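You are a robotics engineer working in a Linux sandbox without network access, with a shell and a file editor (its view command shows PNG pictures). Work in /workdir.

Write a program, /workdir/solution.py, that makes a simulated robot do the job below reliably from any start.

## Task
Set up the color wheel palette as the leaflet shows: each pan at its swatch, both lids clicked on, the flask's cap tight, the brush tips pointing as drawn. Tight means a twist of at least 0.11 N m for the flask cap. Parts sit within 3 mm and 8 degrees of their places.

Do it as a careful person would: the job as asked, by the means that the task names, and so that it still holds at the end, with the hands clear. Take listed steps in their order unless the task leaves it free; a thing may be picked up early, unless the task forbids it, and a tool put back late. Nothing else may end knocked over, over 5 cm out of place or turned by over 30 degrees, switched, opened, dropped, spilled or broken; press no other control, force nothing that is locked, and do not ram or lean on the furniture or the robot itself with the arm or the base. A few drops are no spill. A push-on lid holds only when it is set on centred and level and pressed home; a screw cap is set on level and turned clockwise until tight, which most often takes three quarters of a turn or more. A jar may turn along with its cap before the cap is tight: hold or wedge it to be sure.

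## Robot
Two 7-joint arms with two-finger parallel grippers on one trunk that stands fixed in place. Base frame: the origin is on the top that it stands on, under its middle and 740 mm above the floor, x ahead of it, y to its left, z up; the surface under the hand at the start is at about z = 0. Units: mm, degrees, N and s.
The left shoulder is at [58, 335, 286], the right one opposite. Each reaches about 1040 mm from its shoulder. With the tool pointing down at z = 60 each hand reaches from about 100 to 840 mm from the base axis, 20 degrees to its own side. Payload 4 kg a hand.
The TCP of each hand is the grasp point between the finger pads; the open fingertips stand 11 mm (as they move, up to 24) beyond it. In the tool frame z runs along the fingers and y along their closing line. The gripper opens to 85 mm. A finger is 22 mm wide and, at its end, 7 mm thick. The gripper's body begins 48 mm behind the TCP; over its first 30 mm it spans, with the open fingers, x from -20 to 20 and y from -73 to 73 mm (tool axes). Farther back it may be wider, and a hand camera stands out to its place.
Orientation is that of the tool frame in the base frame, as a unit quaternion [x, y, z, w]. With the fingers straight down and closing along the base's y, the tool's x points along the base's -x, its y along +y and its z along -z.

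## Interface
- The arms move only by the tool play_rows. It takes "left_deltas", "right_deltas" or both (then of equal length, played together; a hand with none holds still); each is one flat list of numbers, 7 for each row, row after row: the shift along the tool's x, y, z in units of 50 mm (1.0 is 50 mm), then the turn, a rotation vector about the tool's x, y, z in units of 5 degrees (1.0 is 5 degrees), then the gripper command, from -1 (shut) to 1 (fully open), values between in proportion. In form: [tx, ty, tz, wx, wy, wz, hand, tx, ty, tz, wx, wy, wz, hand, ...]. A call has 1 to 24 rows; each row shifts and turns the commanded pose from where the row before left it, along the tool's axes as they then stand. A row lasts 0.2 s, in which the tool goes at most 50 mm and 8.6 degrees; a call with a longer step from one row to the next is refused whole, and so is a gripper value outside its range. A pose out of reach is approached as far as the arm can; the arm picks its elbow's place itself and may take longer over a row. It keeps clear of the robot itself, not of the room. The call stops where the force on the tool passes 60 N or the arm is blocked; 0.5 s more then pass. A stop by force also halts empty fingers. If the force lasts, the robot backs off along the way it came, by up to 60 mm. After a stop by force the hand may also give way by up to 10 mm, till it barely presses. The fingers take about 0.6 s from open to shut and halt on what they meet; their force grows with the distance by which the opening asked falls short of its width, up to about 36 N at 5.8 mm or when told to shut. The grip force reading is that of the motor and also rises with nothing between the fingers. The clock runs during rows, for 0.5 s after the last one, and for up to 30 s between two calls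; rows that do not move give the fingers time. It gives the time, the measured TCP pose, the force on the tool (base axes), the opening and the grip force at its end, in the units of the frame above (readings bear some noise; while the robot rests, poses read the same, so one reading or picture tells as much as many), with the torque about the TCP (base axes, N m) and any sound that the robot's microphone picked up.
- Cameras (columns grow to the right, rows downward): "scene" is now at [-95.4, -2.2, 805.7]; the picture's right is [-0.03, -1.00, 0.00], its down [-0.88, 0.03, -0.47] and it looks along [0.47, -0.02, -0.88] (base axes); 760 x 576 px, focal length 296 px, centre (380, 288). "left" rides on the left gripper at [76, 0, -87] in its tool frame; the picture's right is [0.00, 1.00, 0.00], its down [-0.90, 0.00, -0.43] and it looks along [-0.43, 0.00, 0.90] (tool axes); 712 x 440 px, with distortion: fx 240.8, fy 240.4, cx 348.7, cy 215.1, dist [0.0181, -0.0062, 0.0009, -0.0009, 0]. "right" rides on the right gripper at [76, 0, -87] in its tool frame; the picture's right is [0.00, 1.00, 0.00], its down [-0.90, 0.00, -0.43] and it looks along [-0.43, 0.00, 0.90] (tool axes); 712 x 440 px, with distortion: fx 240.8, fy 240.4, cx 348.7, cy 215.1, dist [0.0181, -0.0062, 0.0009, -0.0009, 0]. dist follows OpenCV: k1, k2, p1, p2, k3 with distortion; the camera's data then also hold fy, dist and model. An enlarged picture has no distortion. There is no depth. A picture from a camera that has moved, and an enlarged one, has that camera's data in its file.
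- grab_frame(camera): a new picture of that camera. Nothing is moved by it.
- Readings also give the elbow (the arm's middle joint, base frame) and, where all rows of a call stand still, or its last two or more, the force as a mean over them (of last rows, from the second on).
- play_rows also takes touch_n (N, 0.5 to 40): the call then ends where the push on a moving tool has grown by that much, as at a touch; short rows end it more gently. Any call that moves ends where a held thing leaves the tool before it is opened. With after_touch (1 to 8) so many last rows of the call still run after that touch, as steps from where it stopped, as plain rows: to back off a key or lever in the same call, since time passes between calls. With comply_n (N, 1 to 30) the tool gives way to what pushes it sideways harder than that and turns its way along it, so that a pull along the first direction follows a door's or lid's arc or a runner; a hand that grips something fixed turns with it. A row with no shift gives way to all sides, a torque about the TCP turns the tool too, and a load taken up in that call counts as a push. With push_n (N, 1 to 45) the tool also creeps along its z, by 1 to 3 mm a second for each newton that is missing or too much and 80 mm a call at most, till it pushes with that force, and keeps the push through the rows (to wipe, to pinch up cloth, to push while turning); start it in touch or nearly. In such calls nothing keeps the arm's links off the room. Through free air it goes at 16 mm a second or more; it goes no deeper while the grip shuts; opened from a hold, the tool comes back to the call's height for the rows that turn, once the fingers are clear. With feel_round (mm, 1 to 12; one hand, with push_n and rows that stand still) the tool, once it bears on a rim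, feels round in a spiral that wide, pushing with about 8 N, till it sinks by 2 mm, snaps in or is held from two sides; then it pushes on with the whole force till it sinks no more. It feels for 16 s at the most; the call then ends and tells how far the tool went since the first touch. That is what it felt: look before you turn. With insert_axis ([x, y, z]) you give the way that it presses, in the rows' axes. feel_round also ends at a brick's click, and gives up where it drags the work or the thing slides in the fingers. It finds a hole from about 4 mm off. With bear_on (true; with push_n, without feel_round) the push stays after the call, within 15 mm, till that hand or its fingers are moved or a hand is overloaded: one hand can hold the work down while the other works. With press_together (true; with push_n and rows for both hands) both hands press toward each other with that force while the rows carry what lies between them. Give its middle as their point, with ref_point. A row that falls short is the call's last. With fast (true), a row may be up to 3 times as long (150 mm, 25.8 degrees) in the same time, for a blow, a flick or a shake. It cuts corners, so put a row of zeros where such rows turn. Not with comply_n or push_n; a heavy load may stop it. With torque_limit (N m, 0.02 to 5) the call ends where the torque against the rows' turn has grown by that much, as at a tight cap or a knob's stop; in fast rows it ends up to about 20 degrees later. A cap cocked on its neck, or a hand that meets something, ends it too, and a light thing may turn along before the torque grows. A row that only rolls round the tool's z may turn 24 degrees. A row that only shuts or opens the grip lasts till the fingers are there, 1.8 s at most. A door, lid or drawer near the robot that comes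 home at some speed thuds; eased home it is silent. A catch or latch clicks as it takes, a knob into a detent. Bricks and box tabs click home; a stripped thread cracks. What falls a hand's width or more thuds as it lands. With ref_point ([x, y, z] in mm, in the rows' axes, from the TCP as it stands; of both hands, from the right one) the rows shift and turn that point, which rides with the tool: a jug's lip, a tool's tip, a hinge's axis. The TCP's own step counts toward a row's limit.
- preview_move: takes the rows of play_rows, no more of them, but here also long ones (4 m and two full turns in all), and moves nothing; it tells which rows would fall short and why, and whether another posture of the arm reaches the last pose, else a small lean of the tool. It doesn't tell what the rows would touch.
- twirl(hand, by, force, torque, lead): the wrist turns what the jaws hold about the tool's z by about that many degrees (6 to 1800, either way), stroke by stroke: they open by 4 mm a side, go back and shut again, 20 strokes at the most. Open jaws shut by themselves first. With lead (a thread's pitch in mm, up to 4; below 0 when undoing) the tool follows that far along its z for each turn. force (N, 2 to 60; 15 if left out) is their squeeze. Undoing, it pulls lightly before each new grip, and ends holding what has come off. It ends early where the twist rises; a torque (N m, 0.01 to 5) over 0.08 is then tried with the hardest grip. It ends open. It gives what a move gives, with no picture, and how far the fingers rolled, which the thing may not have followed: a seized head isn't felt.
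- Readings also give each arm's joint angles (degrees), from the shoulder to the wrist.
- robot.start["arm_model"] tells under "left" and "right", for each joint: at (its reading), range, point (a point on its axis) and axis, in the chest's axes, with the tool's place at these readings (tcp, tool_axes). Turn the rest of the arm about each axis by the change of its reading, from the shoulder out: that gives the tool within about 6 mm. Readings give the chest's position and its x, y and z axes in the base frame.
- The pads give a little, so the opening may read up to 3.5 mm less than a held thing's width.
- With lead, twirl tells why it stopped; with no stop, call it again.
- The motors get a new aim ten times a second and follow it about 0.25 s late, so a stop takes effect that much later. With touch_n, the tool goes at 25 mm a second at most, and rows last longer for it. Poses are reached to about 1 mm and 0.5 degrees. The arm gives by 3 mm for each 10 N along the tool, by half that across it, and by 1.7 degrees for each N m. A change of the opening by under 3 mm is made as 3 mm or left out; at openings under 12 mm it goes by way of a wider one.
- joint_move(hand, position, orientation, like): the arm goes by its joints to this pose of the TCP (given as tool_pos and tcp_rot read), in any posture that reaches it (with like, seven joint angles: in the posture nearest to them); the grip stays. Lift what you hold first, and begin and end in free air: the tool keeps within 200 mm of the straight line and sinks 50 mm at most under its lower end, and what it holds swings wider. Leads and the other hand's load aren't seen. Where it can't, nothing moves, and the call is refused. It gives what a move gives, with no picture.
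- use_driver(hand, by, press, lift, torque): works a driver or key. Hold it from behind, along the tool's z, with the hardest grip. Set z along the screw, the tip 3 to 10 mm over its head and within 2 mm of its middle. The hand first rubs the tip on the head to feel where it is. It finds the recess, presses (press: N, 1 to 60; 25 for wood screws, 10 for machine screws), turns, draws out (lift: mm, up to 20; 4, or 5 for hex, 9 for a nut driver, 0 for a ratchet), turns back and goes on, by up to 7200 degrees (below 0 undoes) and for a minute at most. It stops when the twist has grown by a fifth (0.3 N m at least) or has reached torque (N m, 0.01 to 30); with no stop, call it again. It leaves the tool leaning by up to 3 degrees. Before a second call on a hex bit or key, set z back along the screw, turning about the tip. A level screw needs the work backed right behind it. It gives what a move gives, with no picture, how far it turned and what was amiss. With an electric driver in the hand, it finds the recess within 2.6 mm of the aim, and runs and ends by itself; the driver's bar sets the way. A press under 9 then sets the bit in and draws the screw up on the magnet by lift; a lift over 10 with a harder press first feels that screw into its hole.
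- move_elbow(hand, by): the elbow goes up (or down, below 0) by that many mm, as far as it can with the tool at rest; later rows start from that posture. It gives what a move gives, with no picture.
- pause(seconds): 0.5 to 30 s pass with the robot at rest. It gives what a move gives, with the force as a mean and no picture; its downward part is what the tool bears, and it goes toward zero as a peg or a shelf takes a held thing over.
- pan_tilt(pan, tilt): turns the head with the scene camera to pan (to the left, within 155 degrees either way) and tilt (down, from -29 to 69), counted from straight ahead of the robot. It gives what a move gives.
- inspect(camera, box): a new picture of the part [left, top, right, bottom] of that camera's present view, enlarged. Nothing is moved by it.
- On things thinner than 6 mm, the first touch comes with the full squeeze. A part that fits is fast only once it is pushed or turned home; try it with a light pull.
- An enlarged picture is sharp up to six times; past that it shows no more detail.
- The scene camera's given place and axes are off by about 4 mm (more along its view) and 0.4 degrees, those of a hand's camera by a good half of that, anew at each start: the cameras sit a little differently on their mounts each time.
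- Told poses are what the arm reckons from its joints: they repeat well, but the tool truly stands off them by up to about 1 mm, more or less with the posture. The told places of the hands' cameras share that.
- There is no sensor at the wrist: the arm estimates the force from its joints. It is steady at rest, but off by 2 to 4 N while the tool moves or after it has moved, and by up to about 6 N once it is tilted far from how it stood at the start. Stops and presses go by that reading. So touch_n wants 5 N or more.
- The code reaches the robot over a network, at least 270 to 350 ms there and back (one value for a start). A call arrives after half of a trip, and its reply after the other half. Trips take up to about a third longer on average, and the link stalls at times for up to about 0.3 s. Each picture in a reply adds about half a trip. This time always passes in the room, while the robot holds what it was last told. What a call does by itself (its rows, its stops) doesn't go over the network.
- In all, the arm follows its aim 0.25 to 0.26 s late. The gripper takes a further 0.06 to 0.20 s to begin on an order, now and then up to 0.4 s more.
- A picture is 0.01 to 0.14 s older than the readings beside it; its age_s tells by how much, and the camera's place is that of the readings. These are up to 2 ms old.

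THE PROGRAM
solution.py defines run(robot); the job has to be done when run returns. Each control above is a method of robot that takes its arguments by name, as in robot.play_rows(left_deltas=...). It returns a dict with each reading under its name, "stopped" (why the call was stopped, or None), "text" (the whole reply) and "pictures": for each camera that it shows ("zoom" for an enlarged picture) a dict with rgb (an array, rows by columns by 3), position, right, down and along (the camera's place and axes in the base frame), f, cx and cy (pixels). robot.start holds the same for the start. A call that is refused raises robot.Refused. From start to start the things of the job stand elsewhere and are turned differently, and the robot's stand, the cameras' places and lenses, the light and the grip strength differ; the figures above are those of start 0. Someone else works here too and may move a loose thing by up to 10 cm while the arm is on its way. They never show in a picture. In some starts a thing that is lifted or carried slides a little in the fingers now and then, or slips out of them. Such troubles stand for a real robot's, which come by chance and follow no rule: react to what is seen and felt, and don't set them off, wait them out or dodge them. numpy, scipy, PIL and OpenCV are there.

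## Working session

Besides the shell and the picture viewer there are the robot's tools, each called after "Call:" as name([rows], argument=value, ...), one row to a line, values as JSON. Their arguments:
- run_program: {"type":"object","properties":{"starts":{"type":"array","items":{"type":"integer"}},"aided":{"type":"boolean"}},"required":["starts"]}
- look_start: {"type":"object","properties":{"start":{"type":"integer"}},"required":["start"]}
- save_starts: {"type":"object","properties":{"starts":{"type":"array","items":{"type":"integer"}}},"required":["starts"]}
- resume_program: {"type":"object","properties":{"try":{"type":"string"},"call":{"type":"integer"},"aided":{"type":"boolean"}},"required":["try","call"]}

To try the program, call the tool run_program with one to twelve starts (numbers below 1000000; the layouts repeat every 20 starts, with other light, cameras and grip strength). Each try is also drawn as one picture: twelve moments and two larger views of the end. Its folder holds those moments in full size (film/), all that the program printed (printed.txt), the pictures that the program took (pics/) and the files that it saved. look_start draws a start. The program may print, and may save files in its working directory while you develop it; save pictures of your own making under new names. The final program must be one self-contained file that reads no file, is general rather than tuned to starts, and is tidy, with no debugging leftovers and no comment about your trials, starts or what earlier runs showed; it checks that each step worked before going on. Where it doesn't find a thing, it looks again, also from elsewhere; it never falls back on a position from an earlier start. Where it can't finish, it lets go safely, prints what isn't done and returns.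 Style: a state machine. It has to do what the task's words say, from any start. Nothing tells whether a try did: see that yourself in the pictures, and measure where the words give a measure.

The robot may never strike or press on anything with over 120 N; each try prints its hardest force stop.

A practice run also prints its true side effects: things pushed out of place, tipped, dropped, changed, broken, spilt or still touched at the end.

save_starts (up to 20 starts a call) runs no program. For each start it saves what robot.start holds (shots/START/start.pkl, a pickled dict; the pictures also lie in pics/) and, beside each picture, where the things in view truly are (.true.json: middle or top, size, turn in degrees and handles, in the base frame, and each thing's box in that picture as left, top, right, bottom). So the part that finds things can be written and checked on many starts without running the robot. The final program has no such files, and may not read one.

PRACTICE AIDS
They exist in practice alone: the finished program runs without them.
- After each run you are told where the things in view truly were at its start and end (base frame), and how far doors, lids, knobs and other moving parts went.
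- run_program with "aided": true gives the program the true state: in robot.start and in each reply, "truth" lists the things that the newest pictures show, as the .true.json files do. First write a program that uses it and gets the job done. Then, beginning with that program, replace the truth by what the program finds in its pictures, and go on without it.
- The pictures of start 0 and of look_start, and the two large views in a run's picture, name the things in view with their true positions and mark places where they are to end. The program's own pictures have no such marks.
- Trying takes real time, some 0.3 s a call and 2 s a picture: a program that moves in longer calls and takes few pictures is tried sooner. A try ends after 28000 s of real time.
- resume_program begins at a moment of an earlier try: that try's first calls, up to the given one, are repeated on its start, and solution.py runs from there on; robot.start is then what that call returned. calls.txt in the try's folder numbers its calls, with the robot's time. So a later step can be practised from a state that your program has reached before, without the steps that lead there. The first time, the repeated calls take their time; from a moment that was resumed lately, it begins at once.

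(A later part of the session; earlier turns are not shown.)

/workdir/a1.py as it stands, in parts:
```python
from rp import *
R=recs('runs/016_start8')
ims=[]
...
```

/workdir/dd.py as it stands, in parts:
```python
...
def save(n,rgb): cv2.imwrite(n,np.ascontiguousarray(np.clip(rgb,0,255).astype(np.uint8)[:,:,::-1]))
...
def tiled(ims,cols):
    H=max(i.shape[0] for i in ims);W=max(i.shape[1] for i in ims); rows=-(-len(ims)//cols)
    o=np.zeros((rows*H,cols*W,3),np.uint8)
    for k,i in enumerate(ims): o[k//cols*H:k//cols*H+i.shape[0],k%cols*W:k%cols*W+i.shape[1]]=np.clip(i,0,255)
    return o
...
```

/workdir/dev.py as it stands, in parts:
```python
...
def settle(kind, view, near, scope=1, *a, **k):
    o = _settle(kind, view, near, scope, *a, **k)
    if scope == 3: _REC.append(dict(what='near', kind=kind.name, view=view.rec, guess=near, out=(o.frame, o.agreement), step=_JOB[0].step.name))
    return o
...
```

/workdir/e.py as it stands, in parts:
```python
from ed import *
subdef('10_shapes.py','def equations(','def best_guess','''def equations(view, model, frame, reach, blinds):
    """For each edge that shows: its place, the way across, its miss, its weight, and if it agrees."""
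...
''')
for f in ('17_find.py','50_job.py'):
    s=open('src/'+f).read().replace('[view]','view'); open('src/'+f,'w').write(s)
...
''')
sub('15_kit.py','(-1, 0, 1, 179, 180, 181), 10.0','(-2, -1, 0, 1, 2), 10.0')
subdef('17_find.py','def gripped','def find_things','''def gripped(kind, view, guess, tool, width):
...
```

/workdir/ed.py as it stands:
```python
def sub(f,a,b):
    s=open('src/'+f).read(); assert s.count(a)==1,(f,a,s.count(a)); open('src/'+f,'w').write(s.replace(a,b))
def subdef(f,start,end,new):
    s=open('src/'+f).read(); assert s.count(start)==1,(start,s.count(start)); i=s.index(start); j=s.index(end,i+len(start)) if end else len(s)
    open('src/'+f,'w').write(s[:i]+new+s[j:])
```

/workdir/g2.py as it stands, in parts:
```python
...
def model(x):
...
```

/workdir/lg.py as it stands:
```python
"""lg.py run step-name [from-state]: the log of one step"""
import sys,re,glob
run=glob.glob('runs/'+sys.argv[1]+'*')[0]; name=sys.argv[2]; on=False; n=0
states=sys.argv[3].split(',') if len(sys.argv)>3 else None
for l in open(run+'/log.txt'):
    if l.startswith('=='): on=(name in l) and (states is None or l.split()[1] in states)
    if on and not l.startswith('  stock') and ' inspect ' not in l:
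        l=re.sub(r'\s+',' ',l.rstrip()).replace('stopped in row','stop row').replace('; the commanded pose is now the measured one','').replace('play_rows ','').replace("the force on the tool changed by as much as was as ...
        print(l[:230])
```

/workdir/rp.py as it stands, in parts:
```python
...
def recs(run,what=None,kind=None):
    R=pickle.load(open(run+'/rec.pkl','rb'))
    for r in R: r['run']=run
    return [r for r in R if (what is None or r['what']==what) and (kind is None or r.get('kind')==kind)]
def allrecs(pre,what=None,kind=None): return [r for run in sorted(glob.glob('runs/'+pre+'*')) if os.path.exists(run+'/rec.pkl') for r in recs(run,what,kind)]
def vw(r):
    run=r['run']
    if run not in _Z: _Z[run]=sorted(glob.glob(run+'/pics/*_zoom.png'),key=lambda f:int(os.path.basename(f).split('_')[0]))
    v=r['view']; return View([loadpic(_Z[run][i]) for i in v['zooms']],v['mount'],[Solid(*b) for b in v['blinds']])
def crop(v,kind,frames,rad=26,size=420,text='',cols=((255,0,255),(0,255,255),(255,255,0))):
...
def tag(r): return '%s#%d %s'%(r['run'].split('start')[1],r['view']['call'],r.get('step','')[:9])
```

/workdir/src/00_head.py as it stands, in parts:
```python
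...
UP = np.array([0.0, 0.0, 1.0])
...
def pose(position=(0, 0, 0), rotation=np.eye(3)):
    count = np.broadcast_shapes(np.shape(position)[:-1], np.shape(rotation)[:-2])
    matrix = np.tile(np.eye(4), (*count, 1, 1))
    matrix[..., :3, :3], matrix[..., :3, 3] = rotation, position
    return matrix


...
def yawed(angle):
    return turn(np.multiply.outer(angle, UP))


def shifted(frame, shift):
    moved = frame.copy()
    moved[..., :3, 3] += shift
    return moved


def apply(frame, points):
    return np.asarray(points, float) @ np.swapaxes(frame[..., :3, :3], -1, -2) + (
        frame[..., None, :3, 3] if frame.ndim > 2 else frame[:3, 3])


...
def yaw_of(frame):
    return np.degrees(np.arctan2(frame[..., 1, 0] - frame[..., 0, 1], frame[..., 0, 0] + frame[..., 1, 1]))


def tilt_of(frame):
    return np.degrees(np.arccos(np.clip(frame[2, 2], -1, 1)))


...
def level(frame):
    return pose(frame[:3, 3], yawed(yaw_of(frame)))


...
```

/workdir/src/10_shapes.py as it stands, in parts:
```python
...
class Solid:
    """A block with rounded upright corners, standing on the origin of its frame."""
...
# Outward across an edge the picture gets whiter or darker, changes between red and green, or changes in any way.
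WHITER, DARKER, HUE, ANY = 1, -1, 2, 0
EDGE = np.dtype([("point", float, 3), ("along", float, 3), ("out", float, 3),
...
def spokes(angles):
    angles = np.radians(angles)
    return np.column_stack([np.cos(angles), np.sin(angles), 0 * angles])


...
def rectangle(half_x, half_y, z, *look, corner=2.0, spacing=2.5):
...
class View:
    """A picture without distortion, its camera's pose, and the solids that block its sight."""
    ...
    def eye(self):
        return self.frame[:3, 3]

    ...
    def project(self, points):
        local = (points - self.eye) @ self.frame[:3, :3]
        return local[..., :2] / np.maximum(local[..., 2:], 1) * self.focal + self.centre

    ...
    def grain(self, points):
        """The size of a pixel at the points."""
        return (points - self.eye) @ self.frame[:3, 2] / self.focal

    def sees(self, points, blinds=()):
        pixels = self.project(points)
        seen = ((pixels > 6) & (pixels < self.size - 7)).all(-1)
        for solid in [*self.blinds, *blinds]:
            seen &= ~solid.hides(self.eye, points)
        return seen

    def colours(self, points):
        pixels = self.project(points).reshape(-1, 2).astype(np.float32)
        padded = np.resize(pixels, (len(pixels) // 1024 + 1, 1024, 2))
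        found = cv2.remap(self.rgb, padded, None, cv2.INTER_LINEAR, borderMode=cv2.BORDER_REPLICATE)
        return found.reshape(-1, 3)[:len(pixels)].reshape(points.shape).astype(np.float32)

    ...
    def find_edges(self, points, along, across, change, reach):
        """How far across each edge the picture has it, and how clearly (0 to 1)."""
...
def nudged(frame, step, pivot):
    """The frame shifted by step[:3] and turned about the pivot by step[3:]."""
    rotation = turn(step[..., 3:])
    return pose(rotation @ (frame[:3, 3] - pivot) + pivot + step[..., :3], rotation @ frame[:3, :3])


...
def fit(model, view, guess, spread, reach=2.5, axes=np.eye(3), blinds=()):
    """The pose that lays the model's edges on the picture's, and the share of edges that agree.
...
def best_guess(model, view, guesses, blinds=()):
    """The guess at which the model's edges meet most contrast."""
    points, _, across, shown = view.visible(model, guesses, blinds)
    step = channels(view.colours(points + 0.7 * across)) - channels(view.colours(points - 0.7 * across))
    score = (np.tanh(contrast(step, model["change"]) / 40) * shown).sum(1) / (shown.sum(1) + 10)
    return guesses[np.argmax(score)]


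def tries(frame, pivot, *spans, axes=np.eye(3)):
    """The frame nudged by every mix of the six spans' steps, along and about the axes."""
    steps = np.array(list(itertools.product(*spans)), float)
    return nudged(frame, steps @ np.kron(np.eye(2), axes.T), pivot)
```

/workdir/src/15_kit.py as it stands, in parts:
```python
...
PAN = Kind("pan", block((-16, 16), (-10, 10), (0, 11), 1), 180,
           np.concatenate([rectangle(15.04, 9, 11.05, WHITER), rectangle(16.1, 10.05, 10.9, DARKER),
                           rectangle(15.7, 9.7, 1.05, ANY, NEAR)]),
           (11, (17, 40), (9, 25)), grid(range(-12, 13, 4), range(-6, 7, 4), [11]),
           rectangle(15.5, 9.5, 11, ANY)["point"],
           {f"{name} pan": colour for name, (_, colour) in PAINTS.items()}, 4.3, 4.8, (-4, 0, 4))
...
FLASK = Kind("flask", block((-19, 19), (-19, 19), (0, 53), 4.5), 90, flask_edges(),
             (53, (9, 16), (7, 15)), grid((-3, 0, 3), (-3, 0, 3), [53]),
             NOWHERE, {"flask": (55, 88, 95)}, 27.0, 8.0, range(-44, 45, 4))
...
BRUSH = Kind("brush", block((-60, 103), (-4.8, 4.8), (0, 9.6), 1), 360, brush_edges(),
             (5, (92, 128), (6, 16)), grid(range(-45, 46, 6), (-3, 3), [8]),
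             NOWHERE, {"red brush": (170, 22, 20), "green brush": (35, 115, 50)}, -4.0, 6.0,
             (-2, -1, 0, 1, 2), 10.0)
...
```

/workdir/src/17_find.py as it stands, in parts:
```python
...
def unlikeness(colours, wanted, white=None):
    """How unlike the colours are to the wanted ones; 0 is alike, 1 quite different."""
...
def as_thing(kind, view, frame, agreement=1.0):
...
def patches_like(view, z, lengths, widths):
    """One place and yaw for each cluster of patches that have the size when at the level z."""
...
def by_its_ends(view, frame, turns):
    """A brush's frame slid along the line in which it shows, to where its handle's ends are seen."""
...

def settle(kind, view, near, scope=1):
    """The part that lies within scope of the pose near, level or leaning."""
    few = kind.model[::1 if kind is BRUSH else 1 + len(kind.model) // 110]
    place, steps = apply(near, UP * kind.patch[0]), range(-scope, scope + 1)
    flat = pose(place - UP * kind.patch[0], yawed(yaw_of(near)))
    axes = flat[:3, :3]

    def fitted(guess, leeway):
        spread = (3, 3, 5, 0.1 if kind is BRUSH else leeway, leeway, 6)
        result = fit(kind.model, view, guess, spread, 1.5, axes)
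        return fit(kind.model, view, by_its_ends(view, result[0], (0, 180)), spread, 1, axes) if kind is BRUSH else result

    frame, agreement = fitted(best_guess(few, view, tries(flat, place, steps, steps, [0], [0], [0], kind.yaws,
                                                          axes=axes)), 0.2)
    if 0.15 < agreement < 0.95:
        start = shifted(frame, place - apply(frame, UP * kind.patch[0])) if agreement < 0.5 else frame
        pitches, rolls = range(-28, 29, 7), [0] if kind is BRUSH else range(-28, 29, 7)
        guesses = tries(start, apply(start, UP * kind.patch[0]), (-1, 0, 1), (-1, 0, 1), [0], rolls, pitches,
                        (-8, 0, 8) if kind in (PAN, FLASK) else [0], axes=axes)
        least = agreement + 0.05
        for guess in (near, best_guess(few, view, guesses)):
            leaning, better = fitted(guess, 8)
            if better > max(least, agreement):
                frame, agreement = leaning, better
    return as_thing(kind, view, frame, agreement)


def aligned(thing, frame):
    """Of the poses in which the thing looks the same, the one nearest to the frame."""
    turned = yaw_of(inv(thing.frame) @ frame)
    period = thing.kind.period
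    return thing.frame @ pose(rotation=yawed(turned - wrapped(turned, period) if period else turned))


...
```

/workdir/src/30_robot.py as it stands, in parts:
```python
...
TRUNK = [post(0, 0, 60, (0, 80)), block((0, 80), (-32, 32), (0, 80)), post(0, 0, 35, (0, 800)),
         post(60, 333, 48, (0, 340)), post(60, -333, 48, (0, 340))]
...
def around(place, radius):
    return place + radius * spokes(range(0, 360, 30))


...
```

View /workdir/v/d5.png

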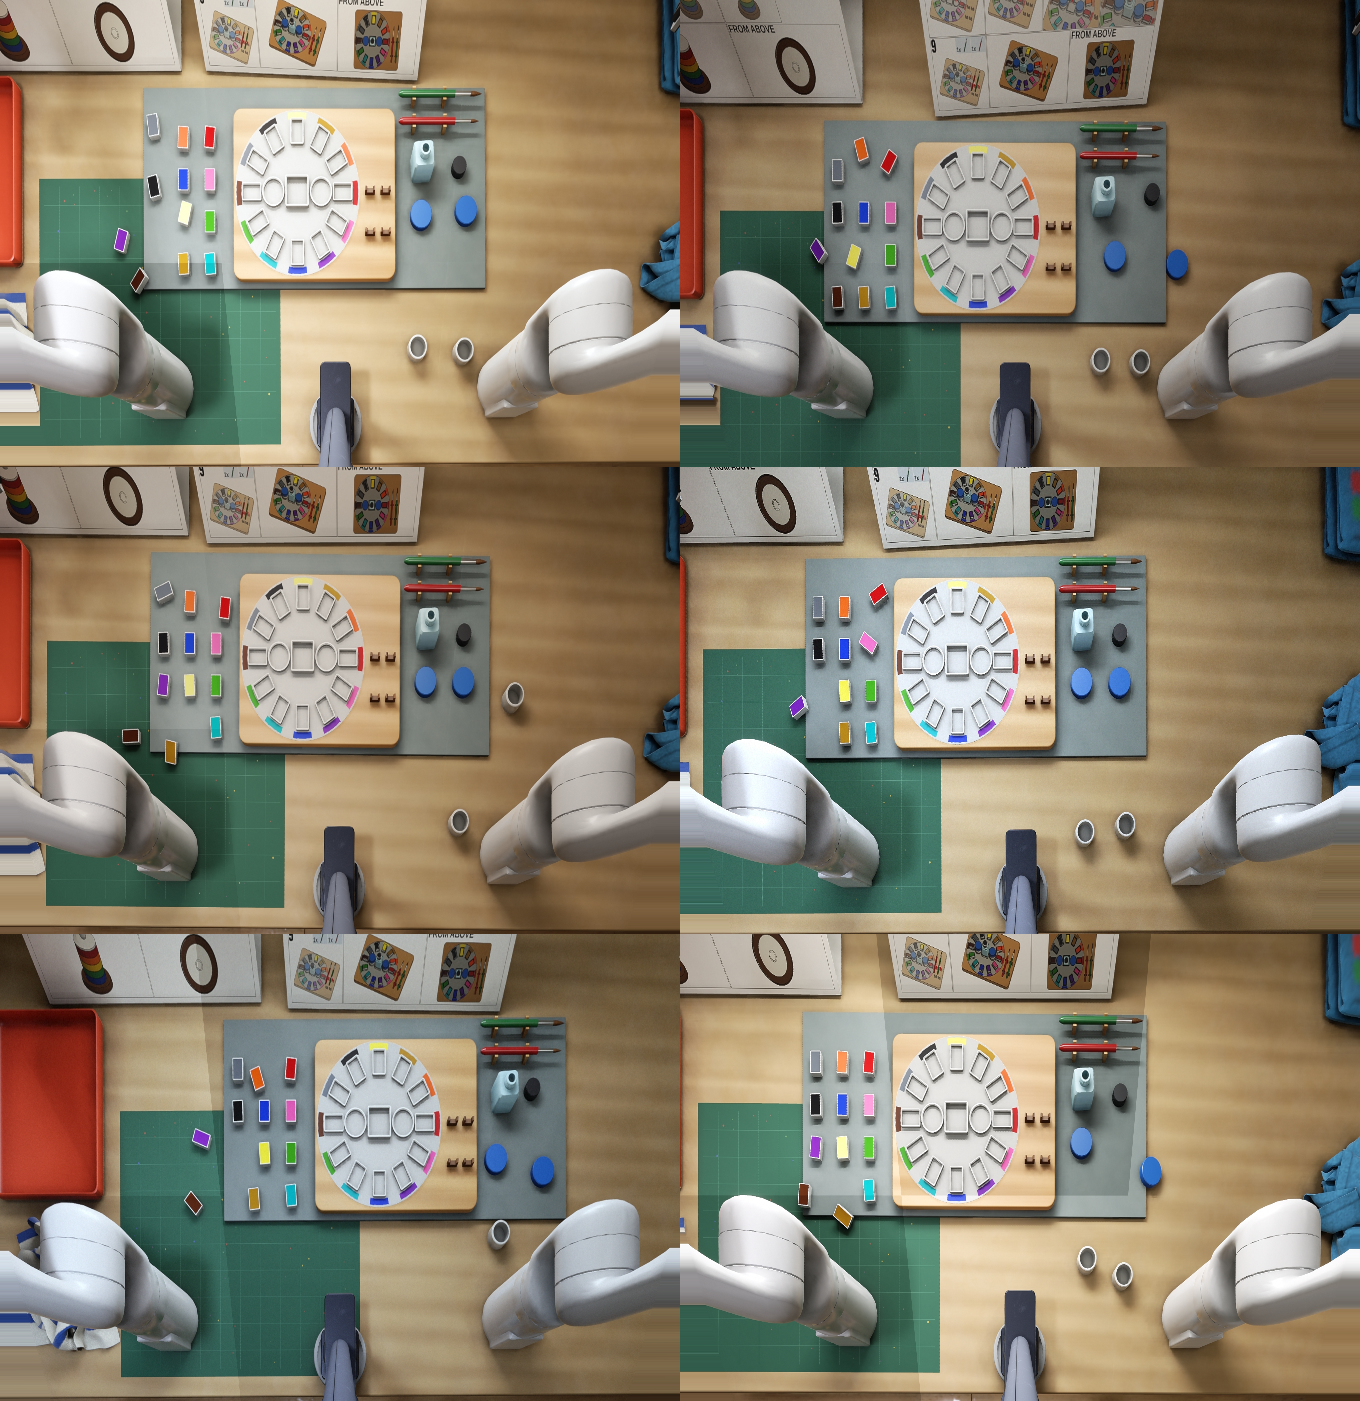

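```bash
cd /workdir; cat > a5.py <<'E'
from rp import *
ims=[]
for s in (2,3,6,7,8,9):
    R=recs('runs/016_start%d'%s,'stock'); r=R[0]; v=vw(r); w=r['wheel']
    out=[]
    for nm,pt,al,o in (('x-',lambda t:(-146,t),0,(-1,0)),('x+',lambda t:(155,t),0,(1,0)),('y+',lambda t:(t,308),1,(0,1)),('y-',lambda t:(t,-375),1,(0,-1))):
        ts=np.arange(-350,290,10) if al==0 else np.arange(-100,140,5)
        P=apply(w,[(*pt(t),-17) for t in ts]); across=np.tile(w[:3,:3]@[*o,0],(len(P),1)); along=np.cross(UP,across)
        m,c=v.find_edges(P,along,across,np.zeros(len(P)),14)
        out.append('%s %.1f(%.1f)'%(nm,np.dot(pt(0),o)+np.median(m),np.median(abs(m-np.median(m)))))
    print(s,w[:3,3].round(1),out)
E
python a5.py; python lg.py 016_start6 "ochre" 2>/dev/null| grep -v "wheel" | grep -v "^ #"| cut -c1-200; python lg.py 016_start6 "lemon" 2>/dev/null| grep -v "wheel" | cut -c1-200|head -30;  python lg.py 016_start9 "right cup's lid" 2>/dev/null| grep -v "wheel" | grep -v "^ #"| cut -c1-200
```

```text
2 [339.3  83.9  24.3] ['x- 135.6(2.6)', 'x+ 166.3(0.2)', 'y+ 306.7(0.0)', 'y- 372.2(0.0)']
3 [289.1  82.7  24.8] ['x- 139.6(6.6)', 'x+ 166.5(0.1)', 'y+ 306.8(0.1)', 'y- 372.4(0.1)']
6 [344.7  73.7  19. ] ['x- 135.9(2.9)', 'x+ 166.3(0.2)', 'y+ 306.6(0.0)', 'y- 372.2(0.0)']
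7 [337.5 122.7  22.8] ['x- 140.7(1.0)', 'x+ 166.3(0.1)', 'y+ 306.6(0.1)', 'y- 372.2(0.1)']
8 [343.2 -74.9  25.1] ['x- 140.9(5.3)', 'x+ 166.4(0.1)', 'y+ 306.7(0.1)', 'y- 372.3(0.1)']
9 [347.3 123.3  29.2] ['x- 142.4(3.3)', 'x+ 166.4(0.1)', 'y+ 306.5(0.1)', 'y- 372.1(0.0)']
== APPROACH ochre pan (real 57 cpu 10)
 plan left thing [212.95 335.28 3.79] yaw 170.0 tilt 21.5 agr 1.00 odd 0.13 vs ochre whol [ 5.9 1.3 -2.1] lean 40 w 20/34 spin -20 h 50 q [-33. 21. -52. 125. 18. 63. 156.]
 plan left thing [205.27 333.67 6.18] yaw 170.9 tilt 0.0 agr 0.92 odd 0.27 vs ochre whol [ 0.3 -0.3 0.7] lean 20 w 20/34 spin -21 h 50 q [-49. 35. -75. 124. 29. 70. 144.]
 plan left thing [205.22 333.47 5.61] yaw 169.9 tilt 0.0 agr 0.94 odd 0.24 vs ochre whol [ 0.2 -0.5 0.1] lean 20 w 20/34 spin -20 h 50 q [-48. 35. -75. 124. 29. 70. 145.]
== GRASP ochre pan (real 61 cpu 11)
 near [205.95 333.67 4.52] yaw 169.8 tilt 10.1 agr 1.00 odd 0.19 moved [ 0.7 0.2 -1.1] 10.1 vs ochre whol [-0. -0.3 -1.1]
!! SETBACK GRASP it is not where it was seen
== RECOVER ochre pan (real 63 cpu 11)
== SEARCH ochre pan (real 64 cpu 11)
== CHOOSE ochre pan (real 68 cpu 13)
== APPROACH ochre pan (real 68 cpu 13)
 plan left thing [205.95 333.67 4.52] yaw 169.8 tilt 10.1 agr 1.00 odd 0.19 vs ochre whol [-0. -0.3 -1.1] lean 30 w 20/34 spin -20 h 50 q [-46. 35. -75. 124. 29. 70. 142.]
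 plan left thing [205.95 333.67 4.52] yaw 169.8 tilt 10.1 agr 1.00 odd 0.19 vs ochre whol [-0. -0.3 -1.1] lean 30 w 20/34 spin -20 h 50 q [-46. 35. -75. 124. 29. 70. 142.]
== GRASP ochre pan (real 70 cpu 14)
 near [203.93 333.8 5.99] yaw 170.2 tilt 0.0 agr 0.97 odd 0.19 moved [-2. 0.1 1.5] 10.1 vs ochre whol [-1.1 -0.2 0.5]
!! SETBACK GRASP it is not where it was seen
== RECOVER ochre pan (real 71 cpu 14)
== SEARCH ochre pan (real 72 cpu 14)
== CHOOSE ochre pan (real 79 cpu 15)
== APPROACH ochre pan (real 79 cpu 15)
 plan left thing [203.93 333.8 5.99] yaw 170.2 tilt 0.0 agr 0.97 odd 0.19 vs ochre whol [-1.1 -0.2 0.5] lean -20 w 20/34 spin -20 h 50 q [-49. 35. -75. 124. 29. 70. -36.]
 plan left thing [203.93 333.8 5.99] yaw 170.2 tilt 0.0 agr 0.97 odd 0.19 vs ochre whol [-1.1 -0.2 0.5] lean -20 w 20/34 spin -20 h 50 q [-49. 35. -75. 124. 29. 70. -36.]
== GRASP ochre pan (real 82 cpu 16)
 near [207.65 333.92 6.24] yaw 170.1 tilt 22.2 agr 0.99 odd 0.23 moved [3.7 0.1 0.3] 22.2 vs ochre whol [ 0.6 -0.1 0.3]
!! SETBACK GRASP it is not where it was seen
== RECOVER ochre pan (real 83 cpu 16)
== SEARCH ochre pan (real 84 cpu 16)
== CHOOSE ochre pan (real 89 cpu 17)
== APPROACH ochre pan (real 89 cpu 17)
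 plan left thing [207.65 333.92 6.24] yaw 170.1 tilt 22.2 agr 0.99 odd 0.23 vs ochre whol [ 0.6 -0.1 0.3] lean 40 w 20/34 spin -20 h 50 q [-45. 33. -77. 127. 30. 69. 137.]
 plan left thing [207.65 333.92 6.24] yaw 170.1 tilt 22.2 agr 0.99 odd 0.23 vs ochre whol [ 0.6 -0.1 0.3] lean 40 w 20/34 spin -20 h 50 q [-45. 33. -77. 127. 30. 69. 137.]
== GRASP ochre pan (real 91 cpu 18)
 near [207.47 333.93 5.8 ] yaw 170.1 tilt 21.8 agr 1.00 odd 0.18 moved [-0.2 0. -0.4] 0.4 vs ochre whol [ 0.4 -0.1 -0.1]
== CARRY ochre pan (real 94 cpu 18)
== SEAT ochre pan (real 97 cpu 18)
 held [-5.59 0.13 31.38] dr [-0.1 -0.2 0.1] d [ 0.14 0.13 -0.09] agr 0.98
 off seat [ 0.53 -0.54 26.63] r[ 0.1 0.2 -0.6]
 held [-5.85 -0.48 31.44] dr [-0.1 -0.2 0.1] d [-0.27 -0.61 0.06] agr 1.00
 off seat [-0.16 -0.38 7.41] r[-0.2 -0.3 0.5]
 down [-0.22 -0.08 2.71] r[-0.2 -0.3 0.5]
 down [-0.27 0. 2.71] r[-0.2 -0.3 0.5]
 held [-5.89 -0.28 31.6 ] dr [-0. -0.4 0. ] d [-0.03 0.21 0.16] agr 1.00
 off seat [-0.28 -0.3 7.67] r[-0.1 0.2 0.7]
 down [-0.36 0.44 2.75] r[ 0. 0.3 -0.2]
 down [-0.45 0.39 2.75] r[ 0. 0.3 -0.2]
 held [-5.73 -0.17 31.7 ] dr [ 0. 0.6 -0. ] d [0.15 0.1 0.09] agr 1.00
 off seat [-0.32 0.33 7.55] r[ 0.1 -0.4 -0.1]
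 down [-0.01 -0.25 2.66] r[-0. -0.4 -0.2]
 down [-0.01 -0.25 2.66] r[-0. -0.4 -0.2]
== RELEASE ochre pan (real 107 cpu 18)
== VERIFY ochre pan (real 108 cpu 18)
 sits ochre pan True [ 0.65 0.75 -0.12] yaw 0.1 tilt 0.0 agr 1.00 unlike 0.45
== CHOOSE ochre pan (real 109 cpu 18)
== APPROACH lemon pan (real 109 cpu 18)
 plan left thing [302.48 295.61 5.81] yaw 3.8 tilt 0.0 agr 0.99 odd 0.02 vs lemon whol [ 0.5 -1.4 -0.7] lean 10 w 20/34 spin -4 h 50 q [-46. 34. -74. 120. 31. 63. 132.]
 #128 l n3 p[430.6, 21.8, 158.8] F[0.0, 1.2, -0.8] w26.8 t226
 #129 l n1 p[430.3, 21.3, 158.6] F[-0.1, 1.3, -0.6] w85.2 t227
 #130 joint_move l n0 p[329.6, 297.3, 163.9] F[-1.0, 1.4, -1.2] w85.2 t232
 plan left thing [302.48 295.61 5.81] yaw 3.8 tilt 0.0 agr 0.99 odd 0.02 vs lemon whol [ 0.5 -1.4 -0.7] lean 10 w 20/34 spin -4 h 50 q [-46. 34. -74. 120. 31. 63. 132.]
== GRASP lemon pan (real 112 cpu 19)
 #132 l n5 p[309.5, 296.0, 55.2] F[-0.8, 0.3, -0.6] w34.4 t235
 near [302.49 296.89 5.73] yaw 3.8 tilt 0.0 agr 1.00 odd 0.01 moved [ 0. 1.3 -0.1] 0.1 vs lemon whol [ 0.5 -0.1 -0.8]
 #134 l n1 p[308.3, 297.1, 45.3] F[-0.5, 0.6, 0.4] w34.4 t236
 #135 l n4 {'touch_n': 7.0} p[305.9, 297.3, 30.7] F[0.1, 1.0, 1.2] w34.4 t238
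 #136 l n1 p[307.4, 297.3, 34.8] F[0.1, 0.3, -0.7] w34.4 t239
 #137 l n1 p[307.3, 297.3, 34.6] F[0.1, 0.3, -0.7] w0.0 t241
!! SETBACK GRASP the fingers did not close on it
== RECOVER lemon pan (real 115 cpu 19)
 #138 l n1 p[307.3, 297.3, 34.6] F[0.0, 0.3, -0.6] w8.0 t242
 #139 l n4 p[307.3, 297.2, 164.3] F[-0.8, 1.1, -1.6] w8.0 t244
 #140 l n1 p[307.4, 297.1, 163.8] F[-0.9, 1.4, -1.5] w84.8 t246
== SEARCH lemon pan (real 117 cpu 19)
 #141 joint_move l n0 p[375.5, 349.8, 220.1] F[-1.9, 1.2, -2.8] w84.8 t248
== CHOOSE lemon pan (real 120 cpu 20)
== APPROACH lemon pan (real 120 cpu 20)
 plan left thing [250.48 290.71 5.59] yaw 4.1 tilt 0.0 agr 1.00 odd 0.02 vs lemon whol [ 0.5 -1.3 -0.9] lean -20 w 20/34 spin -4 h 50 q [-43. 38. -70. 116. 27. 70. -46.]
 #146 joint_move l n0 p[305.1, 295.1, 163.9] F[-0.7, 1.9, -2.2] w84.8 t260
 plan left thing [251.06 291.51 5.56] yaw 4.1 tilt 0.0 agr 1.00 odd 0.02 vs lemon whol [ 1.1 -0.5 -0.9] lean -20 w 20/34 spin -4 h 50 q [-43. 38. -70. 116. 27. 71. -46.]
== GRASP lemon pan (real 125 cpu 21)
 #148 l n5 p[266.9, 292.8, 56.1] F[-2.0, 1.3, -1.9] w34.4 t264
 near [250.86 291.4 6.05] yaw 4.1 tilt 0.0 agr 1.00 odd 0.01 moved [-0.2 -0.1 0.5] 0.1 vs lemon whol [ 0.9 -0.6 -0.5]
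 #150 l n1 p[262.5, 291.7, 46.2] F[-0.6, 2.5, -1.6] w34.4 t265
 #151 l n4 {'touch_n': 7.0} p[258.2, 292.1, 31.7] F[0.1, 1.6, -0.1] w34.4 t267
== APPROACH right cup's lid (real 283 cpu 33)
 plan right thing [ 280.21 -256.84 3.64] yaw 44.3 tilt 8.7 agr 0.81 odd 0.08 lean 10 w 42/56 spin -14 h 59 q [-51. 35. -83. 125. 32. 59. 154.]
 plan right thing [ 272.25 -255.06 0.86] yaw 67.5 tilt 11.4 agr 1.00 odd 0.07 lean 20 w 42/56 spin -8 h 59 q [-41. 58. -95. 118. 44. 82. 135.]
 plan right thing [ 271.58 -257.25 2.71] yaw 144.5 tilt 0.0 agr 1.00 odd 0.06 lean 10 w 42/56 spin 5 h 59 q [-40. 35. -79. 123. 32. 63. 127.]
 plan right thing [ 272.03 -257.42 0.36] yaw 50.5 tilt 0.0 agr 0.97 odd 0.07 lean 10 w 42/56 spin 9 h 59 q [-38. 35. -79. 123. 33. 64. 131.]
== GRASP right cup's lid (real 291 cpu 34)
 near [ 277.24 -257.09 3.22] yaw 52.0 tilt 37.8 agr 0.85 odd 0.06 moved [5.2 0.3 2.9] 37.8
!! SETBACK GRASP it is not where it was seen
== RECOVER right cup's lid (real 292 cpu 34)
== SEARCH right cup's lid (real 293 cpu 34)
== CHOOSE right cup's lid (real 298 cpu 36)
== APPROACH right cup's lid (real 298 cpu 36)
 plan right thing [ 277.24 -257.09 3.22] yaw 52.0 tilt 37.8 agr 0.85 odd 0.06 lean 40 w 42/56 spin -52 h 59 q [ 21. 41. -68. 120. 44. 85. 107.]
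 plan right thing [ 277.24 -257.09 3.22] yaw 52.0 tilt 37.8 agr 0.85 odd 0.06 lean 40 w 42/56 spin -52 h 59 q [ 21. 41. -68. 120. 44. 85. 107.]
== GRASP right cup's lid (real 299 cpu 36)
 near [ 272.16 -256.36 2.53] yaw 50.5 tilt 8.6 agr 0.89 odd 0.06 moved [-5.1 0.7 -0.7] 36.0
!! SETBACK GRASP it is not where it was seen
== RECOVER right cup's lid (real 301 cpu 36)
== SEARCH right cup's lid (real 301 cpu 36)
== CHOOSE right cup's lid (real 306 cpu 37)
== APPROACH right cup's lid (real 306 cpu 37)
 plan right thing [ 272.16 -256.36 2.53] yaw 50.5 tilt 8.6 agr 0.89 odd 0.06 lean 10 w 42/56 spin 9 h 59 q [-51. 34. -87. 129. 33. 58. 155.]
 plan right thing [ 272.16 -256.36 2.53] yaw 50.5 tilt 8.6 agr 0.89 odd 0.06 lean 10 w 42/56 spin 9 h 59 q [-51. 34. -87. 129. 33. 58. 155.]
== GRASP right cup's lid (real 308 cpu 37)
 near [ 270.92 -256.68 4.71] yaw 50.3 tilt 12.7 agr 0.98 odd 0.03 moved [-1.2 -0.3 2.2] 5.1
== CARRY right cup's lid (real 311 cpu 37)
== SEAT right cup's lid (real 313 cpu 37)
 held [-0.75 0.51 25.15] dr [0.1 0.1 0. ] d [-0.05 0.51 0.01] agr 0.93
 off seat [ 0.93 -0.61 17.38] r[-0.1 -0.1 -0.1]
 held [-0.99 0.4 25.2 ] dr [ 0.1 -0.1 0. ] d [-0.24 -0.11 0.04] agr 0.90
 off seat [ 0.59 -0.29 8.4 ] r[-0. -0.2 -0.2]
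 down [-0.18 -0.16 -0.8 ] r[-0. -0.2 -0.2]
 down [-0.18 -0.16 -0.8 ] r[-0. -0.2 -0.2]
== RELEASE right cup's lid (real 318 cpu 37)
== PRESS right cup's lid (real 318 cpu 37)
== VERIFY right cup's lid (real 324 cpu 37)
 sits right cup's lid True [-0.34 -0.01 -1.5 ] yaw 0.3 tilt 0.1 agr 1.00 unlike 0.13
== CHOOSE right cup's lid (real 325 cpu 37)
```

```bash
cd /workdir; cat > a6.py <<'E'
from rp import *
ims=[]
R=recs('runs/016_start6'); true=[r for r in R if r['what']=='near' and r['step'].startswith('ochre')][-1]['out'][0]
for r in R:
    if r['what'] in('stock','near') and r['view']['call']<112:
        v=vw(r)
        if v.sees(true[None,:3,3])[0]:
            th=settle(PAN,v,level(true),2); f,a=fit(PAN.model,v,true,(3,3,5,8,8,6),1.5)
            print(tag(r),'%.2f %.1f | %.2f %.1f'%(th.agreement,tilt_of(th.frame),a,tilt_of(f)))
            ims.append(crop(v,PAN,[th.frame,f],rad=28,size=350,text=tag(r)))
save('v/d5.png',tiled(ims[:12],4))
E
python a6.py
```

```text
6#10  1.00 22.1 | 0.62 21.6
6#68  0.92 0.0 | 0.98 21.3
6#70  0.94 0.0 | 1.00 21.1
6#72 ochre pan 0.56 9.7 | 0.92 21.9
6#79  0.79 0.0 | 1.00 22.0
6#81  0.90 0.0 | 1.00 21.1
6#83 ochre pan 0.56 10.0 | 1.00 20.4
6#90  0.88 0.0 | 1.00 22.1
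6#92  0.67 0.0 | 0.96 22.1
6#94 ochre pan 0.91 22.5 | 0.99 22.2
6#101  0.97 21.3 | 0.97 21.4
6#103  0.98 0.0 | 1.00 21.4
6#105 ochre pan 0.65 17.4 | 1.00 21.8
```

View /workdir/v/d5.png

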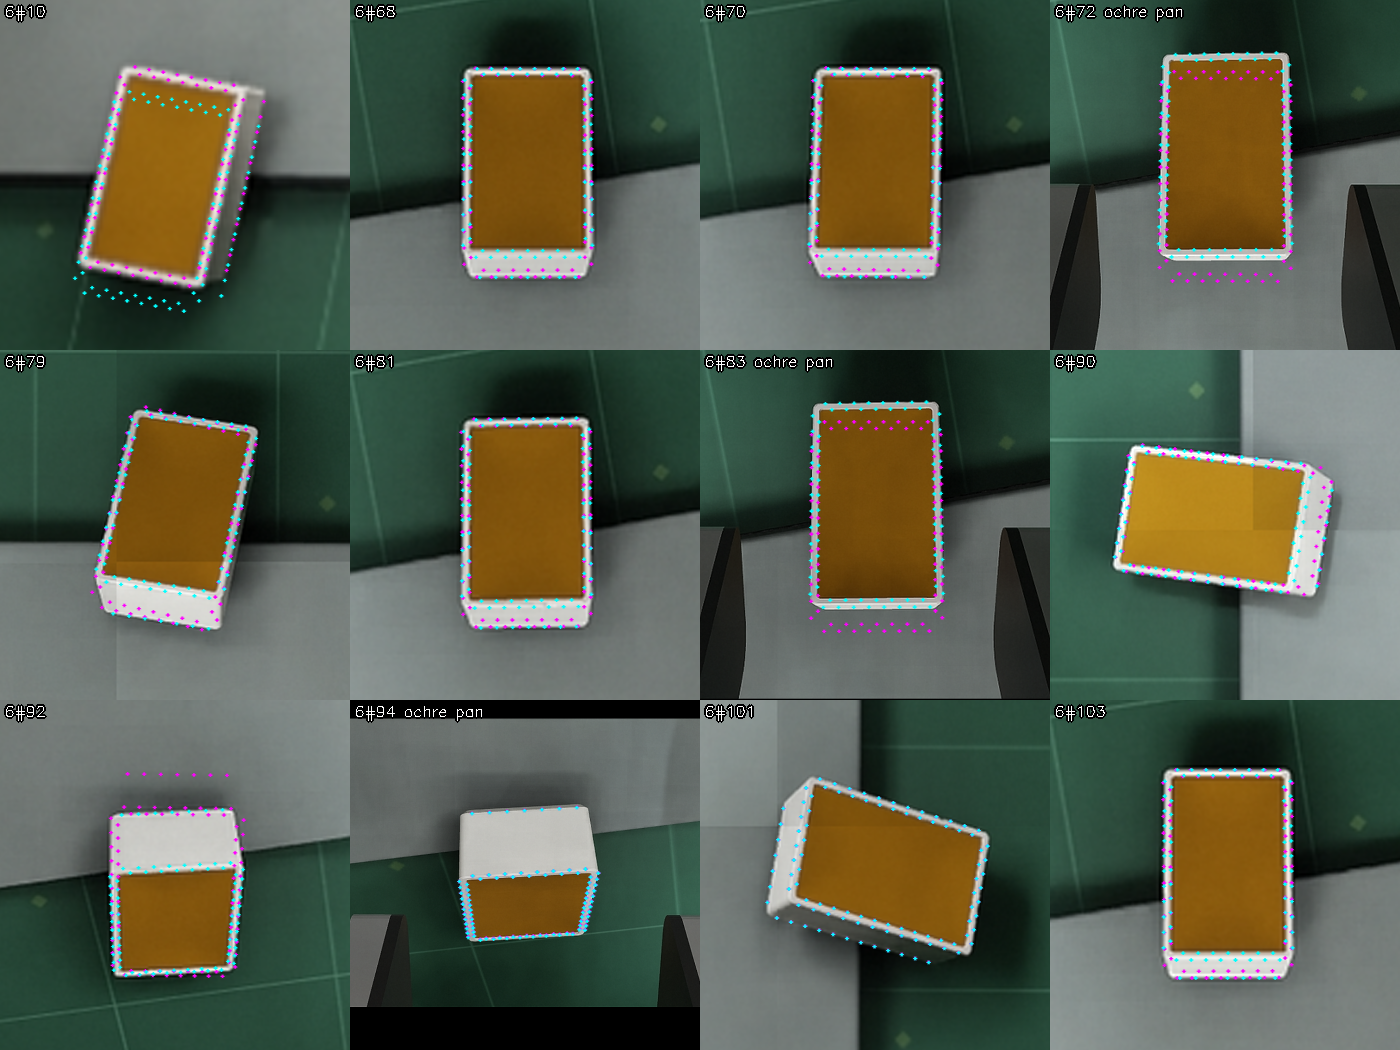

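```bash
cd /workdir; cat > a7.py <<'E'
from rp import *
# near edge of the mat from hand views
o=[]
for r in allrecs('016','stock')[::3]:
    v=vw(r); w=r['wheel']
    if v.eye[2]>400: continue
    w=pose([*w[:2,3],23],yawed(yaw_of(w)))
    P=apply(w,[(-135,t,-17) for t in np.arange(-350,300,5)]); P=P[v.sees(P)&(v.eye[0]-P[:,0]>15)]
    if len(P)>12:
        across=np.tile([-1.,0,0],(len(P),1)); m,c=v.find_edges(P,np.cross(UP,across),across,np.zeros(len(P)),5); o.append(135+np.median(m))
print(np.round(o,1))
# colour of pans by percentile
res={q:[] for q in (50,70,85)}
for r in allrecs('016','near','pan')+[r for r in allrecs('016','sits','pan') if len(r['view']['zooms'])==1]+allrecs('013','near','pan'):
    if r['out'][1]<0.8: continue
    v=vw(r); f=r['out'][0]; c=v.colours(apply(f,PAN.spots)); white=np.percentile(v.colours(apply(f,PAN.whites)).max(1),70)
    for q in res:
        u={t:float(unlikeness(np.percentile(c,q,axis=0),w,white)) for t,w in PAN.tints.items()}
        me=u.pop(r['step']); res[q].append((me,min(u.values())-me,tag(r),min(u,key=u.get)))
for q,x in res.items():
    print(q,len(x),np.percentile([a[0] for a in x],[50,90,99,100]),[(round(a[1],2),a[2],a[3]) for a in sorted(x,key=lambda a:a[1])[:6]])
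E
python a7.py; python - <<'E'
import pickle
R=pickle.load(open('/workdir/runs/016_start6/rec.pkl','rb'))
for t in R[0]['view']['truth'][:4]: print(t)
E
```

```text
[131.7 132.8 134.4 134.5 132.9 133.4 132.4 132.9 132.9 132.4 133.7 132.8 132.8 132.7 133.2 133.3 131.9 132.9 133.1 132.6 132.5 135.7 133.  132.8 132.8 135.3]
50 257 [0.12 0.27 0.45 0.62] [(-0.22, '5#147 lemon pan', 'ochre pan'), (-0.18, '9#85 ochre pan', 'umber pan'), (-0.11, '6#127 ochre pan', 'umber pan'), (-0.09, '7#43 scarlet p', 'umber pan'), (-0.09, '8#41 scarlet p', 'umber pan'), (-0.07, '8#61 orange pa', 'scarlet pan')]
70 257 [0.09 0.21 0.38 0.43] [(-0.07, '9#85 ochre pan', 'umber pan'), (-0.02, '6#127 ochre pan', 'umber pan'), (-0.0, '3#84 ochre pan', 'umber pan'), (0.02, '8#61 orange pa', 'scarlet pan'), (0.09, '2#227 gray pan', 'black pan'), (0.09, '5#147 lemon pan', 'ochre pan')]
85 257 [0.07 0.18 0.28 0.33] [(0.07, '3#84 ochre pan', 'umber pan'), (0.12, '9#85 ochre pan', 'umber pan'), (0.14, '2#227 gray pan', 'black pan'), (0.16, '5#360 gray pan', 'black pan'), (0.18, '6#127 ochre pan', 'umber pan'), (0.18, '8#61 orange pa', 'scarlet pan')]
{'name': 'lemon whole pan', 'centre': [302.0, 297.0, 12.0], 'size': [32.0, 20.0, 11.0], 'yaw': 4.0, 'tilt': 0, 'foot_top_z': [6.0, 17.0]}
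{'name': 'ochre whole pan', 'centre': [205.0, 334.0, 11.0], 'size': [32.0, 20.0, 11.0], 'yaw': 169.0, 'tilt': 22, 'foot_top_z': [0.0, 23.0]}
{'name': 'orange whole pan', 'centre': [426.0, 297.0, 12.0], 'size': [32.0, 20.0, 11.0], 'yaw': -3.0, 'tilt': 0, 'foot_top_z': [6.0, 17.0]}
{'name': 'scarlet whole pan', 'centre': [417.0, 228.0, 12.0], 'size': [32.0, 20.0, 11.0], 'yaw': 174.0, 'tilt': 0, 'foot_top_z': [6.0, 17.0]}
```

```bash
cd /workdir; cat > a8.py <<'E'
"""tilt decisions of settle, from the rough patch, against the truth"""
from rp import *
import time
def dataset():
    D=[]
    for r in allrecs('016','stock')+allrecs('013','stock')+allrecs('016','near')+allrecs('013','near'):
        if r['run']=='runs/016_start8' and r['view']['call']>250: continue
        T=[t for t in (r['view']['truth'] or []) if 'pan' in t['name'] and t['centre'][2]<20]
        T=[t for t in T if t['tilt']>2]+[t for t in T if t['tilt']<=2][r['view']['call']%3::9]
        if not T: continue
        v=vw(r)
        for t in T:
            c=np.array(t['centre']); f=pose(c-UP*5.5,yawed(t['yaw']))
            if not v.sees(around(c,22),TRUNK).all(): continue
            P=sorted(patches_like(v,14,*PAN.patch[1:]),key=lambda p:norm(p[0]-c))
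            if not P or norm((P[0][0]-c)[:2])>14: continue
            # keep a crop of the view
            u=v.project(c); h=int(70/v.grain(c)); lo=np.maximum(u-h,0).astype(int); w=copy.copy(v)
            w.rgb=v.rgb[lo[1]:lo[1]+2*h,lo[0]:lo[0]+2*h].copy(); w.centre=v.centre-lo; w.size=np.array(w.rgb.shape[1::-1])
            D.append((tag(r),w.__dict__|{'blinds':[(b.frame,b.size,b.corner) for b in w.blinds]},[pose(p-UP*11,yawed(y)) for p,y in P if norm((p-c)[:2])<14],t))
    pickle.dump(D,open('tilt.pkl','wb'))
if not os.path.exists('tilt.pkl'): dataset()
def mk(d):
    v=View.__new__(View); v.__dict__.update(d); v.blinds=[Solid(*b) for b in d['blinds']]; return v
D=pickle.load(open('tilt.pkl','rb')); t0=time.time(); bad=[[],[]]; n=[0,0]; A=[]
for tg,d,G,t in D:
    v=mk(d); found=[]
    for g in G:
        if not any(o.merit>.75 for o in found): found.append(settle(PAN,v,g,1))
    th=max(found,key=lambda o:o.merit); k=int(t['tilt']>2); n[k]+=1; A.append(th.agreement)
    if abs(tilt_of(th.frame)-t['tilt'])>5 or norm(th.middle-t['centre'])>3+10*th.grain: bad[k].append('%s %s g%.2f tilt %.0f/%d agr %.2f d%.1f'%(tg,t['name'][:5],th.grain,tilt_of(th.frame),t['tilt'],th.agreement,norm(th.middle-t['centre'])))
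print(n,[len(b) for b in bad],'%.0fs'%(time.time()-t0),np.percentile(A,[1,10,50]))
if len(sys.argv)>1: print(*bad[0],'',*bad[1],sep='\n')
E
python a8.py v
```

```text
[146, 79] [12, 25] 14s [0.56 0.93 1.  ]
2#10  ochre g0.62 tilt 0/0 agr 0.97 d13.0
2#10  black g0.66 tilt 0/0 agr 1.00 d14.3
3#10  ochre g0.60 tilt 0/0 agr 0.99 d12.2
3#10  black g0.64 tilt 0/0 agr 1.00 d13.2
9#10  orang g0.68 tilt 16/0 agr 0.32 d10.4
9#10  black g0.66 tilt 20/0 agr 0.36 d11.2
1#10  ochre g0.60 tilt 0/0 agr 1.00 d11.6
2#10  ochre g0.62 tilt 0/0 agr 0.97 d13.0
2#10  black g0.66 tilt 0/0 agr 1.00 d14.3
3#10  ochre g0.60 tilt 0/0 agr 0.99 d12.3
3#10  black g0.64 tilt 0/0 agr 0.98 d13.4
7#260  turqu g0.35 tilt 21/0 agr 0.79 d2.0

2#10  umber g0.61 tilt 14/16 agr 0.96 d12.6
3#10  viole g0.63 tilt 15/15 agr 0.99 d12.2
3#128  viole g0.37 tilt 21/15 agr 0.82 d1.7
6#68  ochre g0.41 tilt 0/22 agr 0.92 d0.8
6#70  ochre g0.41 tilt 0/22 agr 0.94 d0.6
6#79  ochre g0.25 tilt 0/22 agr 0.79 d2.6
6#81  ochre g0.41 tilt 0/22 agr 0.90 d0.9
6#90  ochre g0.28 tilt 0/22 agr 0.88 d1.6
6#103  ochre g0.41 tilt 0/22 agr 0.97 d1.1
7#90  viole g0.40 tilt 24/13 agr 0.82 d1.7
9#10  ochre g0.61 tilt 22/21 agr 0.90 d12.1
1#72  umber g0.41 tilt 11/19 agr 0.82 d2.6
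2#10  umber g0.61 tilt 14/16 agr 0.97 d12.6
2#474  umber g0.41 tilt 0/16 agr 0.97 d1.8
3#10  viole g0.63 tilt 14/15 agr 0.98 d12.4
4#156  umber g0.45 tilt 10/27 agr 0.58 d3.3
4#266  umber g0.41 tilt 38/27 agr 0.92 d0.4
4#270  umber g0.42 tilt 39/27 agr 0.92 d0.4
7#68  viole g0.31 tilt 20/13 agr 0.80 d0.9
7#112  viole g0.27 tilt 0/13 agr 1.00 d3.3
7#241  viole g0.40 tilt 21/13 agr 0.83 d1.3
7#458  viole g0.38 tilt 0/13 agr 0.74 d1.1
6#83 ochre pan ochre g0.14 tilt 9/22 agr 1.00 d1.1
6#94 ochre pan ochre g0.11 tilt 5/22 agr 0.55 d4.7
1#362 umber pan umber g0.11 tilt 11/19 agr 0.68 d9.1
```

```bash
cd /workdir; sed -i "s/>3+10\*th.grain/>3+(15 if v.eye[2]>600 else 3)/" a8.py; cp -r src src_016; python a8.py; python - <<'E'
from ed import *
sub('15_kit.py','rectangle(15.04, 9, 11.05, WHITER)','rectangle(15.04, 9, 11.05, FAR_WHITER)')
sub('10_shapes.py','WHITER, DARKER, HUE, ANY = 1, -1, 2, 0','WHITER, FAR_WHITER, DARKER, HUE, ANY = 1, 0.3, -1, 2, 0')
E
python a8.py v
```

```text
[146, 79] [3, 20] 15s [0.56 0.93 1.  ]
[146, 79] [1, 21] 18s [0.57 0.91 1.  ]
7#260  turqu g0.35 tilt 20/0 agr 0.78 d1.8

3#128  viole g0.37 tilt 22/15 agr 0.82 d2.4
6#68  ochre g0.41 tilt 0/22 agr 0.88 d0.6
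6#70  ochre g0.41 tilt 0/22 agr 0.89 d0.6
6#79  ochre g0.25 tilt 0/22 agr 0.79 d2.5
6#81  ochre g0.41 tilt 0/22 agr 0.87 d0.7
6#90  ochre g0.28 tilt 0/22 agr 0.87 d1.5
6#103  ochre g0.41 tilt 0/22 agr 0.89 d0.7
7#90  viole g0.40 tilt 23/13 agr 0.82 d1.6
1#72  umber g0.41 tilt 11/19 agr 0.82 d2.6
2#474  umber g0.41 tilt 0/16 agr 0.97 d1.8
4#156  umber g0.45 tilt 10/27 agr 0.58 d3.3
4#266  umber g0.41 tilt 38/27 agr 0.92 d0.5
4#270  umber g0.42 tilt 39/27 agr 0.92 d0.4
7#68  viole g0.32 tilt 8/13 agr 0.74 d0.9
7#112  viole g0.27 tilt 0/13 agr 1.00 d3.3
7#161  viole g0.43 tilt 6/13 agr 0.84 d2.6
7#241  viole g0.40 tilt 21/13 agr 0.83 d1.3
7#458  viole g0.38 tilt 0/13 agr 0.74 d1.1
6#83 ochre pan ochre g0.14 tilt 9/22 agr 1.00 d1.1
6#94 ochre pan ochre g0.11 tilt 5/22 agr 0.56 d4.1
1#362 umber pan umber g0.11 tilt 11/19 agr 0.67 d9.2
```

```bash
cd /workdir; python - <<'E'
from ed import *
subdef('17_find.py','def settle(','def aligned(','''def settle(kind, view, near, scope=1):
    """The part that lies within scope of the pose near, level or leaning."""
    few = kind.model[::1 if kind is BRUSH else 1 + len(kind.model) // 110]
    top, steps = UP * kind.patch[0], range(-scope, scope + 1)
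    flat = pose(apply(near, top) - top, yawed(yaw_of(near)))
    axes = flat[:3, :3]

    def fitted(guess, leeway, reach=1.5):
        spread = (3, 3, 5, 0.1 if kind is BRUSH else leeway, leeway, 6)
        frame, agreement = fit(kind.model, view, guess, spread, reach, axes)
        if kind is BRUSH:
            return fit(kind.model, view, by_its_ends(view, frame, (0, 180)), spread, 1, axes)
        return frame, agreement

    guesses = tries(flat, apply(flat, top), steps, steps, [0], [0], [0], kind.yaws, axes=axes)
    frame, agreement = fitted(best_guess(few, view, guesses), 0.2)
    if 0.15 < agreement < 0.95:
        start = shifted(frame, apply(flat, top) - apply(frame, top)) if agreement < 0.5 else frame
        guesses = [near]
        for axis in spokes(range(90, 450, 180 if kind is BRUSH else SECTOR)) @ axes.T:
            leaning = nudged(start, np.outer(TILTS, np.append(np.zeros(3), axis)), apply(start, top))
            guesses.append(best_guess(few, view, np.concatenate([
                tries(each, apply(start, top), SH, SH, [0], [0], [0], (-6, 0, 6) if kind in (PAN, FLASK) else [0], axes=axes)
                for each in leaning])))
        leaning, better = max((fitted(guess, 8, REACH) for guess in guesses), key=lambda result: result[1])
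        if AGAIN: leaning, better = fitted(leaning, 8)
        if better > agreement + 0.05:
            frame, agreement = leaning, better
    return as_thing(kind, view, frame, agreement)


import os; SECTOR, TILTS, SH, REACH, AGAIN = eval(os.environ.get("PAR", "45,(12,18,24),(-1,0,1),1.5,0"))
''')
E
for p in "45,(12,18,24),(-1,0,1),1.5,0" "45,(12,18,24),(-1,0,1),1.5,1" "45,(10,17,24),(-1.5,0,1.5),2,1" "90,(10,17,24),(-1,0,1),2,1" "45,(18,),(0,),2.5,1" "60,(13,23,),(-1,0,1),2.5,1"; do echo $p; PAR=$p python a8.py; done
```

```text
45,(12,18,24),(-1,0,1),1.5,0
[146, 79] [2, 13] 14s [0.59 0.96 1.  ]
45,(12,18,24),(-1,0,1),1.5,1
[146, 79] [2, 12] 15s [0.6  0.96 1.  ]
45,(10,17,24),(-1.5,0,1.5),2,1
[146, 79] [1, 7] 15s [0.63 0.97 1.  ]
90,(10,17,24),(-1,0,1),2,1
[146, 79] [1, 9] 10s [0.61 0.96 1.  ]
45,(18,),(0,),2.5,1
[146, 79] [1, 13] 13s [0.61 0.96 1.  ]
60,(13,23,),(-1,0,1),2.5,1
[146, 79] [1, 13] 11s [0.6  0.96 1.  ]
```

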